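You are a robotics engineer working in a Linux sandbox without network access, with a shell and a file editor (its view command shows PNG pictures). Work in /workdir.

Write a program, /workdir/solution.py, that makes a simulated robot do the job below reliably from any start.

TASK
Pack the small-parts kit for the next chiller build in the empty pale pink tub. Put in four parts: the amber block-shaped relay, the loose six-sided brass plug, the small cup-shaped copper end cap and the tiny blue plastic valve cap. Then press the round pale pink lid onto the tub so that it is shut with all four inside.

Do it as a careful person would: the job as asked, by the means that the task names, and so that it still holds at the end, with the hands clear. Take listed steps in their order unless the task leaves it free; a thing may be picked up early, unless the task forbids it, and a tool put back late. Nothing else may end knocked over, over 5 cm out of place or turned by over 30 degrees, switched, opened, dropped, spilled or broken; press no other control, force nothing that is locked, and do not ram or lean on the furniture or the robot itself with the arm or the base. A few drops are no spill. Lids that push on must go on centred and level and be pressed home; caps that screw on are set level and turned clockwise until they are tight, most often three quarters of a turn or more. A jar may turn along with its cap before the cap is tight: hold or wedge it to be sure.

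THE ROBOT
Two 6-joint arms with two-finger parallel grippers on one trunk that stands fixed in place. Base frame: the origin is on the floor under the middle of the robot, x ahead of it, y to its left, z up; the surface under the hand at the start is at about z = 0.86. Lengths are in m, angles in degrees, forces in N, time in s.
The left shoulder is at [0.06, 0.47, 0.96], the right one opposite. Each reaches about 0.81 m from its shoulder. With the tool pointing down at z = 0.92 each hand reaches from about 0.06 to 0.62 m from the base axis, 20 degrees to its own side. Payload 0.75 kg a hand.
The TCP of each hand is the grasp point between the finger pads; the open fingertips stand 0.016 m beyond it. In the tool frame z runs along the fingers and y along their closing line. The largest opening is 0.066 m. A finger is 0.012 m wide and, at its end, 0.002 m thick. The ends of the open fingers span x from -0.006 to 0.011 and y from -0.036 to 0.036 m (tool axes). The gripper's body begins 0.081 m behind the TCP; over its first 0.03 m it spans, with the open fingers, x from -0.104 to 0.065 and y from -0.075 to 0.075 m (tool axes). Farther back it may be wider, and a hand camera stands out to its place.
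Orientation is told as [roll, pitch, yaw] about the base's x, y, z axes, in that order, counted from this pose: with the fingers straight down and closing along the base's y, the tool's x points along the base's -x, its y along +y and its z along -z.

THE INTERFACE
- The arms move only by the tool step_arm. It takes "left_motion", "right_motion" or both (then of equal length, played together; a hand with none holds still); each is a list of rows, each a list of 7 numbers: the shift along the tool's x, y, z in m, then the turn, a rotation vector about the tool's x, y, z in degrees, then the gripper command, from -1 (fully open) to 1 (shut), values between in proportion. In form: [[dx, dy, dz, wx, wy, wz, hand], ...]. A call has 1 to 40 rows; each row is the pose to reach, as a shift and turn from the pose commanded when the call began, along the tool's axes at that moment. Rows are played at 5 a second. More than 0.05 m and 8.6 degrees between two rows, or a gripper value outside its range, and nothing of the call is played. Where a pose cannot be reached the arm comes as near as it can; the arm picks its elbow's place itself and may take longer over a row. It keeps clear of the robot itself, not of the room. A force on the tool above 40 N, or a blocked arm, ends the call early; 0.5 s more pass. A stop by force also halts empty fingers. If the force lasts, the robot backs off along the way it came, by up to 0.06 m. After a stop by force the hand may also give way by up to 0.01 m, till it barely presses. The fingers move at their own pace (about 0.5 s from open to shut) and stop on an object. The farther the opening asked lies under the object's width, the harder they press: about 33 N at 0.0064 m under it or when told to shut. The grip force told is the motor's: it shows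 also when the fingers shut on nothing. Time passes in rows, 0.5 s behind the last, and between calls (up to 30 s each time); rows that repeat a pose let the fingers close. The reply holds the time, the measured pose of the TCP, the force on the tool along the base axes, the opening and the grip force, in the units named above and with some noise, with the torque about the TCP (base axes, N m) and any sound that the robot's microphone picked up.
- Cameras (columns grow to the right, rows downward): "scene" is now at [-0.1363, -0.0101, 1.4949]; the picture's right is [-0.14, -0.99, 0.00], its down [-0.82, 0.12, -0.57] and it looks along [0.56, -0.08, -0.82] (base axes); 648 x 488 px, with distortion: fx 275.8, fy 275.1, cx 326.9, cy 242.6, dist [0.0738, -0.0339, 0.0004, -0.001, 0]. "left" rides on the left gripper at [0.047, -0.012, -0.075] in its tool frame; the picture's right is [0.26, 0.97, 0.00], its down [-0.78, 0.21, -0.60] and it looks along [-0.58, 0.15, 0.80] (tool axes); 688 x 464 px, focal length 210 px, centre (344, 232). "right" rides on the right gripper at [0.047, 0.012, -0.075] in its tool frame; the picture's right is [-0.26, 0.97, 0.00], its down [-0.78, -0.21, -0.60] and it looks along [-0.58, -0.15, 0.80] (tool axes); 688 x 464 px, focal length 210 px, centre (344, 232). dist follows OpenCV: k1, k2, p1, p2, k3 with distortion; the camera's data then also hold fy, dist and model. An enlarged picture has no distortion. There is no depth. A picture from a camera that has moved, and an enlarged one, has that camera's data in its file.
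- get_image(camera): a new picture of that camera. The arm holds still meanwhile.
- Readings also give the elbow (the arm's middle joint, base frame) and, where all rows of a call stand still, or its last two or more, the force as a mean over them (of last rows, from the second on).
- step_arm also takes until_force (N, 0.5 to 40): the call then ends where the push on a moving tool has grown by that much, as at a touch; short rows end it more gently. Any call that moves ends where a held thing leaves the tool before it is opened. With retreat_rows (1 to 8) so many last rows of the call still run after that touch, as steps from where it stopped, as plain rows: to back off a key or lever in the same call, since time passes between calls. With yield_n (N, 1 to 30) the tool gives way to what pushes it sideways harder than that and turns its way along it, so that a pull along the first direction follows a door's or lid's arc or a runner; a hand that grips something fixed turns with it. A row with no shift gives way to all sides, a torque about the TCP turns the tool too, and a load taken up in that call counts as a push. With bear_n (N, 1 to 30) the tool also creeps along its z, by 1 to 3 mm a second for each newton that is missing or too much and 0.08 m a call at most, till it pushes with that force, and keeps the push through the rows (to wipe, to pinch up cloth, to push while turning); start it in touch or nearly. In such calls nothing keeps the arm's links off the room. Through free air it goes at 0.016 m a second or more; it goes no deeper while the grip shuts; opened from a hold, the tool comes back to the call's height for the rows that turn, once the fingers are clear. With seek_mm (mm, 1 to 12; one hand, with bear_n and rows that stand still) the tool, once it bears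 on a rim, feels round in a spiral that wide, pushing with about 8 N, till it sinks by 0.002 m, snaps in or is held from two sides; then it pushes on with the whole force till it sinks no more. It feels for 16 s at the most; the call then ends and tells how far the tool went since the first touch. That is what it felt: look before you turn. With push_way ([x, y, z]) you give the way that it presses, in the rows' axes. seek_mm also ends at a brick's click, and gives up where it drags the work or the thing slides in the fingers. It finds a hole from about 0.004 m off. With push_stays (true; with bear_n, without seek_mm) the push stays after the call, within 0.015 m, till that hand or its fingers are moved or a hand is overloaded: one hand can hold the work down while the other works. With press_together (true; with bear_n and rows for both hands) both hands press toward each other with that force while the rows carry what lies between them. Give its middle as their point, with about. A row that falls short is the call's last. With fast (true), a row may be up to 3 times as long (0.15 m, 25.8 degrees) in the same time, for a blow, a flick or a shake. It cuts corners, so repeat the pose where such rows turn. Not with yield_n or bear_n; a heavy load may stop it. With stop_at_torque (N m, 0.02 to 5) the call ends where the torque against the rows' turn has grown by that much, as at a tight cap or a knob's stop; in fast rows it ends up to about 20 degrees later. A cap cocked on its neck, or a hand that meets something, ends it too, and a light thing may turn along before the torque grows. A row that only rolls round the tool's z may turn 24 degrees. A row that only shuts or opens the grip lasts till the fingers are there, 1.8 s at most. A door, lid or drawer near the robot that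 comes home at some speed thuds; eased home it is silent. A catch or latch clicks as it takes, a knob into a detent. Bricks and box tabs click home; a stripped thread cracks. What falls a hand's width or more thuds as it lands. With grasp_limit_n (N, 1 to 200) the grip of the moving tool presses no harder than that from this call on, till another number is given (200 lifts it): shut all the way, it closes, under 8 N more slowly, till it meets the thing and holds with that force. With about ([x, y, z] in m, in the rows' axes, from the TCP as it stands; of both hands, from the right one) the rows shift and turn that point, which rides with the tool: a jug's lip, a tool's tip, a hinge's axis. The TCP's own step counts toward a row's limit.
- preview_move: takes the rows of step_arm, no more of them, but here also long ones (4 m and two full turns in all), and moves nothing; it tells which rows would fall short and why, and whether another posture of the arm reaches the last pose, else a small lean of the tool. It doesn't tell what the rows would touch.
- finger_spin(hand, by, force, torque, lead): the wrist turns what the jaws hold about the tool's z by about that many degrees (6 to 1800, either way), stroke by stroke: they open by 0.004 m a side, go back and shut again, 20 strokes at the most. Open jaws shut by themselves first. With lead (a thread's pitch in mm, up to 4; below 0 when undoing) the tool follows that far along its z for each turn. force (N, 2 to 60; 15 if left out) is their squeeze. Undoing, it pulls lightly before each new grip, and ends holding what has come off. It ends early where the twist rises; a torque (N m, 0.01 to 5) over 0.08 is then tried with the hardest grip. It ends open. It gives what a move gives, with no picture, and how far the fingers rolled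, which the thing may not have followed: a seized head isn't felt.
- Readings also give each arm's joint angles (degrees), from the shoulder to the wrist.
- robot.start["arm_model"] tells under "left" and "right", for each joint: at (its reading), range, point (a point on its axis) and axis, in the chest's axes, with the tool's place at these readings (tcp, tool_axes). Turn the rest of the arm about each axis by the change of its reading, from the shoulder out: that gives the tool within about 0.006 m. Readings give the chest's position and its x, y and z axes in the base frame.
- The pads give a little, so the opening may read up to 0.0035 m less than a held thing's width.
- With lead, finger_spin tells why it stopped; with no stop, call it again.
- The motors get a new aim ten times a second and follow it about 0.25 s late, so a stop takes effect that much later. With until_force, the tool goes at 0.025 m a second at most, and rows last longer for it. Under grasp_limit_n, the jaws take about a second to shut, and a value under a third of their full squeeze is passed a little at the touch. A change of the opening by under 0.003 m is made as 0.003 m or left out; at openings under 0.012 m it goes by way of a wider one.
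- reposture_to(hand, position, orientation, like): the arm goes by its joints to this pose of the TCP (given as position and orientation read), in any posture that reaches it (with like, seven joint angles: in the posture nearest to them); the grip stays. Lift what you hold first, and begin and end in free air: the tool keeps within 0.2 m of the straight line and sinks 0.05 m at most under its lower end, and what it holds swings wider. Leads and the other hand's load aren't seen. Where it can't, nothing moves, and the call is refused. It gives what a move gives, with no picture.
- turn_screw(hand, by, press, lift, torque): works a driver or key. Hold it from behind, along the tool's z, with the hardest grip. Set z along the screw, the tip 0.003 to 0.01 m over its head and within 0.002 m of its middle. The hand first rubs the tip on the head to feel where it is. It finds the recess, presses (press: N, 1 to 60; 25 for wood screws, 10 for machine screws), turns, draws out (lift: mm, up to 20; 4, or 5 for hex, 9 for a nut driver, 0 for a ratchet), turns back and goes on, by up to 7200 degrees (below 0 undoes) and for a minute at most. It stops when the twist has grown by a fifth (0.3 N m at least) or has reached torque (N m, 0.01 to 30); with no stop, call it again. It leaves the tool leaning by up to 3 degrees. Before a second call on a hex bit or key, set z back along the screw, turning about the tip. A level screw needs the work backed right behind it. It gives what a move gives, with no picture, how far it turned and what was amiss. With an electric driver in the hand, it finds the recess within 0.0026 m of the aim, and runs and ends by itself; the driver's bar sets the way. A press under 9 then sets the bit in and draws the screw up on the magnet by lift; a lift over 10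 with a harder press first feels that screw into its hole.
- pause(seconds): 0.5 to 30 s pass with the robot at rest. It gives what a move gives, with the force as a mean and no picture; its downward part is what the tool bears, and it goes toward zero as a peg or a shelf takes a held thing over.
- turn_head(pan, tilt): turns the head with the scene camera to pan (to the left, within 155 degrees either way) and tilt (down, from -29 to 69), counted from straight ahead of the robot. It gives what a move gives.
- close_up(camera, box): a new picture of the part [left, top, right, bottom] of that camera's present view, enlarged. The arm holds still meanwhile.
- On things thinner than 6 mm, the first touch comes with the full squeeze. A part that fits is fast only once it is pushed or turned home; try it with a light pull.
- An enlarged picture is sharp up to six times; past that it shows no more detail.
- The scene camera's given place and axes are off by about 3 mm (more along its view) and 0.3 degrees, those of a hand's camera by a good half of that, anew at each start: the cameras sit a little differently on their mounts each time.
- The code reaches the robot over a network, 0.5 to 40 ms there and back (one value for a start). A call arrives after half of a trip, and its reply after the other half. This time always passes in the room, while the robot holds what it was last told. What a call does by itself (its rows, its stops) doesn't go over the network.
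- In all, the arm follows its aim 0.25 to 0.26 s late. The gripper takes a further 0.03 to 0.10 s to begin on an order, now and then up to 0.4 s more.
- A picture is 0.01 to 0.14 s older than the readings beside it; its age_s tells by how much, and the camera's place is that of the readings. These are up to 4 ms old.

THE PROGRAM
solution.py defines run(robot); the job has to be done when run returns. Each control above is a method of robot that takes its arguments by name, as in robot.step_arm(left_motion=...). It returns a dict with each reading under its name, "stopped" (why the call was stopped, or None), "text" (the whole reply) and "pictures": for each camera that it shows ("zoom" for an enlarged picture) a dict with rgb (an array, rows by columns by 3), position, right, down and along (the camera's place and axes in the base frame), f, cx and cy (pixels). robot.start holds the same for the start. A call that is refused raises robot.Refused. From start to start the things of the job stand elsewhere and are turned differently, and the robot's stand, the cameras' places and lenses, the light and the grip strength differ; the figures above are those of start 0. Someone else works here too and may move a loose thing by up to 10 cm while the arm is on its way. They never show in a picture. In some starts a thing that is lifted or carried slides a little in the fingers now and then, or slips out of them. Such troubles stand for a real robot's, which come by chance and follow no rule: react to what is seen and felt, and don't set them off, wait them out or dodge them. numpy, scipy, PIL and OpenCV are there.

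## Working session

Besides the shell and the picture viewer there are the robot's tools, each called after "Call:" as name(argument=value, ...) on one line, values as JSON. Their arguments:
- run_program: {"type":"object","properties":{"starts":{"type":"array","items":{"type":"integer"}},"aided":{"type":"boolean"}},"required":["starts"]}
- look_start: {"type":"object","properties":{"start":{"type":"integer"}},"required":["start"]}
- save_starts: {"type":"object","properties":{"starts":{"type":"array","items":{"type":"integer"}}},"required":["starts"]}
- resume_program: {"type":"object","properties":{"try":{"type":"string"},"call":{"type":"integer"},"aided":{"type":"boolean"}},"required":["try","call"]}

Start 0 reads:
clock: 0.0
left_position: [0.2829, 0.0677, 1.1403]
left_orientation: [0.6, 0.2, -0.1]
left_wrist_force: [1.1, -0.7, 1.5]
left_wrist_torque: [0.04, 0.04, 0.02]
left_width: 0.066
left_finger_force: 0.1
left_joint angles: [61.1, 30.3, 0.0, 29.6, 0.0, 120.8, 60.9]
left_elbow: [0.158, 0.2931, 1.189]
right_position: [0.2343, -0.6751, 1.1312]
right_orientation: [1.2, 1.2, -0.1]
right_wrist_force: [-0.8, 0.0, 0.0]
right_wrist_torque: [-0.03, -0.01, 0.0]
right_width: 0.066
right_finger_force: 0.1
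right_joint angles: [-49.5, -14.5, 0.0, 91.9, -0.2, 104.4, -49.4]
right_elbow: [0.0491, -0.4569, 1.2651]
chest position: [-0.0001, 0.0001, 0.96]
chest axes: [[1.0, -0.0002, 0.0], [0.0002, 1.0, 0.0], [0.0, 0.0, 1.0]]
head pan, tilt: [-8.1, 55.6]
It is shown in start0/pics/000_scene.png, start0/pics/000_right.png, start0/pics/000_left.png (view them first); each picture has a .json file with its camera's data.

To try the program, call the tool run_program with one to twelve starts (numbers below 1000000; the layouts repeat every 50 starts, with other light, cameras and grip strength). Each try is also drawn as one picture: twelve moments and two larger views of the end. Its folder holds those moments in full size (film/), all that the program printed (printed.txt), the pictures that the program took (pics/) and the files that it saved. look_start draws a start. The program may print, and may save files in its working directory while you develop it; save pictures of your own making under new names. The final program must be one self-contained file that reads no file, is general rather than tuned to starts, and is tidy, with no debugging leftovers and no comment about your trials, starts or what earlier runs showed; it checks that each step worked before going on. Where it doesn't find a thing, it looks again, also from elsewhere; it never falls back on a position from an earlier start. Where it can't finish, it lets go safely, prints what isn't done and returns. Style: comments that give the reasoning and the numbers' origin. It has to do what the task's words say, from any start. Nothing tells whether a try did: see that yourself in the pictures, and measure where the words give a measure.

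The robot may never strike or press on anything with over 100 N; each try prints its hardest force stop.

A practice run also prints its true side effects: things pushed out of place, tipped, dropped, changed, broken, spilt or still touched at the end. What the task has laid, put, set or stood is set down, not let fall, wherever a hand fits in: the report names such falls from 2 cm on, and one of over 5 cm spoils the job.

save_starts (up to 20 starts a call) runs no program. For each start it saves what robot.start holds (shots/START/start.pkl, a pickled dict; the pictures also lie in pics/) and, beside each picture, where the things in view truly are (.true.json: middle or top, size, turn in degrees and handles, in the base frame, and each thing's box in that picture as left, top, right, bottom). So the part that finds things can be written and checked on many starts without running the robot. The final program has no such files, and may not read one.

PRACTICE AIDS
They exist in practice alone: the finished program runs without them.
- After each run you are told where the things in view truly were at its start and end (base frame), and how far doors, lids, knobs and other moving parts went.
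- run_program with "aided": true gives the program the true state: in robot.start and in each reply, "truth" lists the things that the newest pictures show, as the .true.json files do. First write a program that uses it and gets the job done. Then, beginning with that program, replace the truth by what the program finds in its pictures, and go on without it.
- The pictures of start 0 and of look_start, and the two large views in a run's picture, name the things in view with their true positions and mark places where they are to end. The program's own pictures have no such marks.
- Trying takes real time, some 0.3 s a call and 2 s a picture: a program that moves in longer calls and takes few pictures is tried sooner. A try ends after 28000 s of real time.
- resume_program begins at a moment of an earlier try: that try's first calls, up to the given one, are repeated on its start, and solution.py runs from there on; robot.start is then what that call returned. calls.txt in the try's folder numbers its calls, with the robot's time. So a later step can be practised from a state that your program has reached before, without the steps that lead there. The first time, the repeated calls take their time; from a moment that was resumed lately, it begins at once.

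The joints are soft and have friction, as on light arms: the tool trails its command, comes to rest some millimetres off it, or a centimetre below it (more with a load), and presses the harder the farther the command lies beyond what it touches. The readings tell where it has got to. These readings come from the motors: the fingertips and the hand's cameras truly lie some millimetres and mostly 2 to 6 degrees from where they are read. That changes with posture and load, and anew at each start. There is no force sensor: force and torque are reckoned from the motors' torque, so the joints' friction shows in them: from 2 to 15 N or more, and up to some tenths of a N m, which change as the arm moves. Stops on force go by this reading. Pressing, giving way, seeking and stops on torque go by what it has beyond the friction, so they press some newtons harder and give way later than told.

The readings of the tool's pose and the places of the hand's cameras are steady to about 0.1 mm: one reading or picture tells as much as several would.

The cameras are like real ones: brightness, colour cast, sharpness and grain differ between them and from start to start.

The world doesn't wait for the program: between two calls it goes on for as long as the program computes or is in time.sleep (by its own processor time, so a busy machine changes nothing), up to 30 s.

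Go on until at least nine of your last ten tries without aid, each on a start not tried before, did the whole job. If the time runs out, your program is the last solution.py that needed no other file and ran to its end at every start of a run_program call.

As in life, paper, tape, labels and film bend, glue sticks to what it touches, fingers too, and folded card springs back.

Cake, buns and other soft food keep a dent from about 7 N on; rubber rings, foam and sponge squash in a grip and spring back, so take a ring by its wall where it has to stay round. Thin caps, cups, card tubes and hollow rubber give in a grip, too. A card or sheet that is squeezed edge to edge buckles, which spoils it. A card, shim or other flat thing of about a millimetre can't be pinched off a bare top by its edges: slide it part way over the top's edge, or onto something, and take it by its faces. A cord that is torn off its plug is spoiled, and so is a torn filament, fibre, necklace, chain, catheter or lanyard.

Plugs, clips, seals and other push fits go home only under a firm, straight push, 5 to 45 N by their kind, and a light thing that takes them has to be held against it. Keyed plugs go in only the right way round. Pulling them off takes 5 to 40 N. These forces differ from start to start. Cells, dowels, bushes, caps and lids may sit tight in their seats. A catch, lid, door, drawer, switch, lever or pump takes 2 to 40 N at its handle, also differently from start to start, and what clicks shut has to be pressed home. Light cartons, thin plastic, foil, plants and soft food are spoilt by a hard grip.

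```bash
cd /workdir; ls -laR . | head -50; cat start0/pics/*.json; nproc; free -g; python3 -c "import sys,numpy,scipy,cv2,PIL;print(sys.version,numpy.__version__,scipy.__version__,cv2.__version__,PIL.__version__)"
```

```text
.:
total 16
drwxr-xr-x  4 agent agent 4096 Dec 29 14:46 .
drwxr-xr-x 22 root  root  4096 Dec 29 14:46 ..
drwxr-xr-x  2 agent agent 4096 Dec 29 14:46 pics
drwxr-xr-x  3 agent agent 4096 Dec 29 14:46 start0

./pics:
total 8
drwxr-xr-x 2 agent agent 4096 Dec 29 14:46 .
drwxr-xr-x 4 agent agent 4096 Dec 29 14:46 ..

./start0:
total 12
drwxr-xr-x 3 agent agent 4096 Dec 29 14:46 .
drwxr-xr-x 4 agent agent 4096 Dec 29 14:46 ..
drwxr-xr-x 2 agent agent 4096 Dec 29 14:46 pics

./start0/pics:
total 1272
drwxr-xr-x 2 agent agent   4096 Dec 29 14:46 .
drwxr-xr-x 3 agent agent   4096 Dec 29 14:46 ..
-rw-r--r-- 1 agent agent    197 Jan  1  1970 000_left.json
-rw-r--r-- 1 agent agent 413826 Jan  1  1970 000_left.png
-rw-r--r-- 1 agent agent    199 Jan  1  1970 000_right.json
-rw-r--r-- 1 agent agent 358627 Jan  1  1970 000_right.png
-rw-r--r-- 1 agent agent    277 Jan  1  1970 000_scene.json
-rw-r--r-- 1 agent agent 500558 Jan  1  1970 000_scene.png
{"position": [0.2358, 0.0543, 1.2161], "right": [-0.2553, 0.9668, 0.0099], "down": [0.777, 0.1991, 0.5971], "along": [0.5753, 0.1601, -0.8021], "f": 210.5, "cx": 344.0, "cy": 232.0, "age_s": 0.036}{"position": [0.1877, -0.6645, 1.2076], "right": [0.2585, 0.9659, 0.0155], "down": [0.7866, -0.2198, 0.5772], "along": [0.5608, -0.137, -0.8165], "f": 210.5, "cx": 344.0, "cy": 232.0, "age_s": 0.038}{"position": [-0.1363, -0.0101, 1.4949], "right": [-0.1419, -0.9899, 0.0], "down": [-0.8167, 0.1171, -0.5651], "along": [0.5594, -0.0802, -0.825], "f": 275.8, "cx": 326.9, "cy": 242.6, "fy": 275.1, "dist": [0.0738, -0.0339, 0.0004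, -0.001, 0], "model": "radial", "age_s": 0.03}2
               total        used        free      shared  buff/cache   available
Mem:               3           0           3           0           0           3
Swap:              0           0           0
3.13.15 (main, Aug  5 2026, 12:25:43) [GCC 15.3.0] 2.3.5 1.16.1 4.12.0 12.3.0
```

View /workdir/start0/pics/000_scene.png

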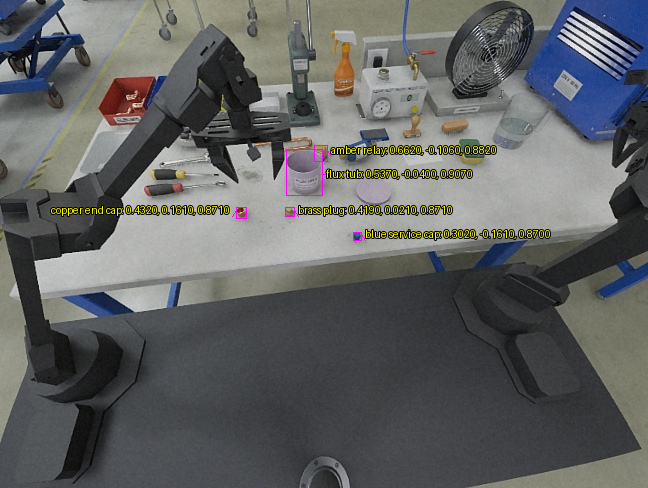

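View /workdir/start0/pics/000_right.png

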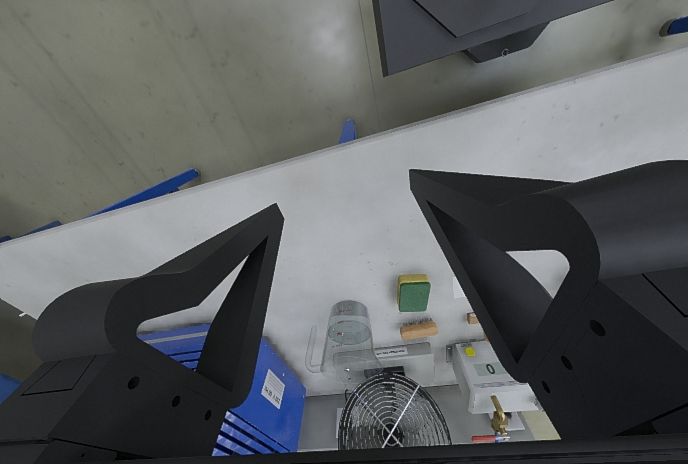

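View /workdir/start0/pics/000_left.png

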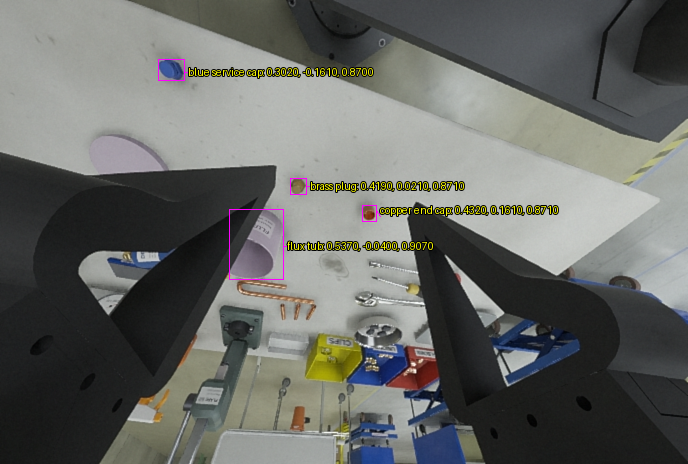

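Call:
save_starts(starts=[0,1,2,3,4,5,6,7,8,9,10,11,12,13,14,15,16,17,18,19])

```text
shots/0: start.pkl, pics/000_scene.true.json, pics/000_right.true.json, pics/000_left.true.json
shots/1: start.pkl, pics/000_scene.true.json, pics/000_right.true.json, pics/000_left.true.json
shots/2: start.pkl, pics/000_scene.true.json, pics/000_right.true.json, pics/000_left.true.json
shots/3: start.pkl, pics/000_scene.true.json, pics/000_right.true.json, pics/000_left.true.json
shots/4: start.pkl, pics/000_scene.true.json, pics/000_right.true.json, pics/000_left.true.json
shots/5: start.pkl, pics/000_scene.true.json, pics/000_right.true.json, pics/000_left.true.json
shots/6: start.pkl, pics/000_scene.true.json, pics/000_right.true.json, pics/000_left.true.json
shots/7: start.pkl, pics/000_scene.true.json, pics/000_right.true.json, pics/000_left.true.json
shots/8: start.pkl, pics/000_scene.true.json, pics/000_right.true.json, pics/000_left.true.json
shots/9: start.pkl, pics/000_scene.true.json, pics/000_right.true.json, pics/000_left.true.json
shots/10: start.pkl, pics/000_scene.true.json, pics/000_right.true.json, pics/000_left.true.json
shots/11: start.pkl, pics/000_scene.true.json, pics/000_right.true.json, pics/000_left.true.json
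shots/12: start.pkl, pics/000_scene.true.json, pics/000_right.true.json, pics/000_left.true.json
shots/13: start.pkl, pics/000_scene.true.json, pics/000_right.true.json, pics/000_left.true.json
shots/14: start.pkl, pics/000_scene.true.json, pics/000_right.true.json, pics/000_left.true.json
shots/15: start.pkl, pics/000_scene.true.json, pics/000_right.true.json, pics/000_left.true.json
shots/16: start.pkl, pics/000_scene.true.json, pics/000_right.true.json, pics/000_left.true.json
shots/17: start.pkl, pics/000_scene.true.json, pics/000_right.true.json, pics/000_left.true.json
shots/18: start.pkl, pics/000_scene.true.json, pics/000_right.true.json, pics/000_left.true.json
shots/19: start.pkl, pics/000_scene.true.json, pics/000_right.true.json, pics/000_left.true.json
```

```bash
cd /workdir; ls -R shots/0; cat shots/0/pics/000_scene.true.json; echo; python3 -c "
import pickle
d=pickle.load(open('shots/0/start.pkl','rb'))
for k,v in d.items():
    if k=='pictures':
        for c,p in v.items():
            print(c,{a:(b if a!='rgb' else b.shape) for a,b in p.items()})
    else: print(repr(k),':',v)
"
```

```text
shots/0:
pics
start.pkl

shots/0/pics:
000_left.json
000_left.png
000_left.true.json
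000_right.json
000_right.png
000_right.true.json
000_scene.json
000_scene.png
000_scene.true.json
{"time_s": 0.0, "things": [{"name": "amber relay", "centre": [0.662, -0.106, 0.882], "size": [0.034, 0.028, 0.045], "yaw": -127.0, "tilt": 0, "foot_top_z": [0.86, 0.905], "box": [314, 145, 327, 161]}, {"name": "brass plug", "centre": [0.419, 0.021, 0.871], "size": [0.028, 0.024, 0.022], "yaw": 164.0, "tilt": 0, "foot_top_z": [0.86, 0.882], "box": [285, 207, 294, 216]}, {"name": "flux tub", "centre": [0.537, -0.04, 0.907], "size": [0.106, 0.103, 0.094], "yaw": -88.0, "tilt": 0, "foot_top_z": [0.86, 0.954], "box": [286, 149, 322, 195]}, {"name": "blue service cap", "centre": [0.302, -0.161, 0.87], "size": [0.022, 0.019, 0.02], "yaw": 145.0, "tilt": 0, "foot_top_z": [0.86, 0.88], "box": [353, 232, 361, 240]}, {"name": "copper end cap", "centre": [0.432, 0.161, 0.871], "size": [0.024, 0.023, 0.022], "yaw": -153.0, "tilt": 0, "foot_top_z": [0.86, 0.882], "box": [236, 207, 246, 218]}]}
'stopped' : None
'text' : clock: 0.0
left_position: [0.2829, 0.0677, 1.1403]
left_orientation: [0.6, 0.2, -0.1]
left_wrist_force: [1.1, -0.7, 1.5]
left_wrist_torque: [0.04, 0.04, 0.02]
left_width: 0.066
left_finger_force: 0.1
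left_joint angles: [61.1, 30.3, 0.0, 29.6, 0.0, 120.8, 60.9]
left_elbow: [0.158, 0.2931, 1.189]
right_position: [0.2343, -0.6751, 1.1312]
right_orientation: [1.2, 1.2, -0.1]
right_wrist_force: [-0.8, 0.0, 0.0]
right_wrist_torque: [-0.03, -0.01, 0.0]
right_width: 0.066
right_finger_force: 0.1
right_joint angles: [-49.5, -14.5, 0.0, 91.9, -0.2, 104.4, -49.4]
right_elbow: [0.0491, -0.4569, 1.2651]
chest position: [-0.0001, 0.0001, 0.96]
chest axes: [[1.0, -0.0002, 0.0], [0.0002, 1.0, 0.0], [0.0, 0.0, 1.0]]
head pan, tilt: [-8.1, 55.6]
'clock' : 0.0
'left_position' : [0.2829, 0.0677, 1.1403]
'left_orientation' : [0.6, 0.2, -0.1]
'left_wrist_force' : [1.1, -0.7, 1.5]
'left_wrist_torque' : [0.04, 0.04, 0.02]
'left_width' : 0.066
'left_finger_force' : 0.1
'left_joint angles' : [61.1, 30.3, 0.0, 29.6, 0.0, 120.8, 60.9]
'left_elbow' : [0.158, 0.2931, 1.189]
'right_position' : [0.2343, -0.6751, 1.1312]
'right_orientation' : [1.2, 1.2, -0.1]
'right_wrist_force' : [-0.8, 0.0, 0.0]
'right_wrist_torque' : [-0.03, -0.01, 0.0]
'right_width' : 0.066
'right_finger_force' : 0.1
'right_joint angles' : [-49.5, -14.5, 0.0, 91.9, -0.2, 104.4, -49.4]
'right_elbow' : [0.0491, -0.4569, 1.2651]
'chest position' : [-0.0001, 0.0001, 0.96]
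'chest axes' : [[1.0, -0.0002, 0.0], [0.0002, 1.0, 0.0], [0.0, 0.0, 1.0]]
'head pan, tilt' : [-8.1, 55.6]
scene {'position': array([-0.1363, -0.0101,  1.4949]), 'right': array([-0.1419, -0.9899,  0.    ]), 'down': array([-0.8167,  0.1171, -0.5651]), 'along': array([ 0.5594, -0.0802, -0.825 ]), 'f': 275.8, 'cx': 326.9, 'cy': 242.6, 'fy': 275.1, 'dist': array([ 0.0738, -0.0339,  0.0004, -0.001 ,  0.    ]), 'model': 'radial', 'age_s': 0.03, 'rgb': (488, 648, 3)}
right {'position': array([ 0.1877, -0.6645,  1.2076]), 'right': array([0.2585, 0.9659, 0.0155]), 'down': array([ 0.7866, -0.2198,  0.5772]), 'along': array([ 0.5608, -0.137 , -0.8165]), 'f': 210.5, 'cx': 344.0, 'cy': 232.0, 'age_s': 0.038, 'rgb': (464, 688, 3)}
left {'position': array([0.2358, 0.0543, 1.2161]), 'right': array([-0.2553,  0.9668,  0.0099]), 'down': array([0.777 , 0.1991, 0.5971]), 'along': array([ 0.5753,  0.1601, -0.8021]), 'f': 210.5, 'cx': 344.0, 'cy': 232.0, 'age_s': 0.036, 'rgb': (464, 688, 3)}
'arm_model' : {'left': {'at': [61.06, 30.26, 0.0, 29.55, -0.04, 120.82, 60.93], 'range': [[-175.0, 175.0], [-104.0, 70.0], [0.0, 0.0], [2.0, 178.0], [-175.0, 175.0], [-105.0, 126.0], [-175.0, 175.0]], 'point': [[0.06, 0.47, -0.048], [0.06, 0.47, 0.0], [0.06, 0.47, 0.0], [0.158, 0.2927, 0.2291], [0.2417, 0.1414, 0.3297], [0.2835, 0.0658, 0.38], [0.283, 0.0668, 0.2752]], 'axis': [[0.0, 0.0, -1.0], [0.8751, 0.4839, 0.0], [0.0, 0.0, 0.0], [0.8751, 0.4839, 0.0], [-0.4183, 0.7564, -0.5028], [0.875, 0.4842, 0.0005], [0.0049, -0.01, 0.9999]], 'slides': [False, False, False, False, False, False, False], 'tcp': [0.2826, 0.0677, 0.1802], 'tool_axes': [[-1.0, 0.001, 0.0041], [0.0011, 1.0, 0.01], [-0.0041, 0.01, -0.9999]]}, 'right': {'at': [-49.48, -14.51, 0.0, 91.89, -0.19, 104.36, -49.42], 'range': [[-175.0, 175.0],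 [-104.0, 70.0], [0.0, 0.0], [2.0, 178.0], [-175.0, 175.0], [-105.0, 126.0], [-175.0, 175.0]], 'point': [[0.06, -0.47, -0.0481], [0.06, -0.47, 0.0], [0.06, -0.47, 0.0], [0.0486, -0.4567, 0.3054], [0.1754, -0.605, 0.349], [0.2388, -0.6792, 0.3709], [0.2365, -0.677, 0.2662]], 'axis': [[0.0, 0.0, 1.0], [0.7602, 0.6497, 0.0], [0.0, 0.0, 0.0], [0.7602, 0.6497, 0.0], [0.634, -0.7418, 0.2185], [0.7607, 0.6491, -0.0032], [-0.0222, 0.021, -0.9995]], 'slides': [False, False, False, False, False, False, False], 'tcp': [0.2345, -0.675, 0.1712], 'tool_axes': [[-0.9998, 0.0024, 0.0215], [0.0029, 0.9998, 0.021], [-0.0214, 0.021, -0.9996]]}}
```

Call:
save_starts(starts=[20,21,22,23,24,25,26,27,28,29,30,31,32,33,34,35,36,37,38,39])

```text
shots/20: start.pkl, pics/000_scene.true.json, pics/000_right.true.json, pics/000_left.true.json
shots/21: start.pkl, pics/000_scene.true.json, pics/000_right.true.json, pics/000_left.true.json
shots/22: start.pkl, pics/000_scene.true.json, pics/000_right.true.json, pics/000_left.true.json
shots/23: start.pkl, pics/000_scene.true.json, pics/000_right.true.json, pics/000_left.true.json
shots/24: start.pkl, pics/000_scene.true.json, pics/000_right.true.json, pics/000_left.true.json
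shots/25: start.pkl, pics/000_scene.true.json, pics/000_right.true.json, pics/000_left.true.json
shots/26: start.pkl, pics/000_scene.true.json, pics/000_right.true.json, pics/000_left.true.json
shots/27: start.pkl, pics/000_scene.true.json, pics/000_right.true.json, pics/000_left.true.json
shots/28: start.pkl, pics/000_scene.true.json, pics/000_right.true.json, pics/000_left.true.json
shots/29: start.pkl, pics/000_scene.true.json, pics/000_right.true.json, pics/000_left.true.json
shots/30: start.pkl, pics/000_scene.true.json, pics/000_right.true.json, pics/000_left.true.json
shots/31: start.pkl, pics/000_scene.true.json, pics/000_right.true.json, pics/000_left.true.json
shots/32: start.pkl, pics/000_scene.true.json, pics/000_right.true.json, pics/000_left.true.json
shots/33: start.pkl, pics/000_scene.true.json, pics/000_right.true.json, pics/000_left.true.json
shots/34: start.pkl, pics/000_scene.true.json, pics/000_right.true.json, pics/000_left.true.json
shots/35: start.pkl, pics/000_scene.true.json, pics/000_right.true.json, pics/000_left.true.json
shots/36: start.pkl, pics/000_scene.true.json, pics/000_right.true.json, pics/000_left.true.json
shots/37: start.pkl, pics/000_scene.true.json, pics/000_right.true.json, pics/000_left.true.json
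shots/38: start.pkl, pics/000_scene.true.json, pics/000_right.true.json, pics/000_left.true.json
shots/39: start.pkl, pics/000_scene.true.json, pics/000_right.true.json, pics/000_left.true.json
```

```bash
cd /workdir; cat > tab.py <<'E'
import pickle,json,glob
import numpy as np
for s in range(40):
    d=pickle.load(open(f'shots/{s}/start.pkl','rb'))
    th={}
    for c in ['scene','left','right']:
        for t in json.load(open(f'shots/{s}/pics/000_{c}.true.json'))['things']:
            th.setdefault(t['name'],t).setdefault('cams',[]).append(c[0])
    print(s,'L',d['left_position'],d['left_orientation'],'R',d['right_position'],d['right_orientation'],d['head pan, tilt'],d['chest position'], d['pictures']['scene']['position'])
    for n,t in sorted(th.items()):
        print('    ',n,t['centre'],t['size'],t['yaw'],t['tilt'],t['foot_top_z'],''.join(t['cams']),{k:v for k,v in t.items() if k not in('name','centre','size','yaw','tilt','foot_top_z','cams','box')} or '')
E
python3 tab.py
```

```text
0 L [0.2829, 0.0677, 1.1403] [0.6, 0.2, -0.1] R [0.2343, -0.6751, 1.1312] [1.2, 1.2, -0.1] [-8.1, 55.6] [-0.0001, 0.0001, 0.96] [-0.1363 -0.0101  1.4949]
     amber relay [0.662, -0.106, 0.882] [0.034, 0.028, 0.045] -127.0 0 [0.86, 0.905] slr 
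     blue service cap [0.302, -0.161, 0.87] [0.022, 0.019, 0.02] 145.0 0 [0.86, 0.88] slr 
     brass plug [0.419, 0.021, 0.871] [0.028, 0.024, 0.022] 164.0 0 [0.86, 0.882] slr 
     copper end cap [0.432, 0.161, 0.871] [0.024, 0.023, 0.022] -153.0 0 [0.86, 0.882] slr 
     flux tub [0.537, -0.04, 0.907] [0.106, 0.103, 0.094] -88.0 0 [0.86, 0.954] slr 
1 L [0.2624, 0.1244, 1.1406] [0.6, 0.3, 0.0] R [0.2736, -0.6339, 1.1323] [1.0, 1.4, -0.1] [-5.6, 46.3] [0.0, 0.0, 0.9599] [-0.1271 -0.0077  1.5072]
     amber relay [0.617, -0.072, 0.882] [0.034, 0.028, 0.045] -23.0 0 [0.86, 0.905] slr 
     blue service cap [0.335, 0.039, 0.87] [0.022, 0.019, 0.02] 102.0 0 [0.86, 0.88] slr 
     brass plug [0.361, 0.21, 0.871] [0.028, 0.024, 0.022] -22.0 0 [0.86, 0.882] slr 
     copper end cap [0.488, 0.192, 0.871] [0.024, 0.023, 0.022] 20.0 0 [0.86, 0.882] slr 
     flux tub [0.566, 0.07, 0.907] [0.106, 0.103, 0.094] -75.0 0 [0.86, 0.954] slr 
     measuring jug [0.65, -0.75, 0.932] [0.173, 0.12, 0.145] -90.0 0 [0.86, 1.005] slr {'handles': [[0.65, -0.831, 0.94]]}Traceback (most recent call last):
  File "/workdir/tab.py", line 11, in <module>
    print('    ',n,t['centre'],t['size'],t['yaw'],t['tilt'],t['foot_top_z'],''.join(t['cams']),{k:v for k,v in t.items() if k not in('name','centre','size','yaw','tilt','foot_top_z','cams','box')} or '')
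                               ~^^^^^^^^
KeyError: 'size'
```

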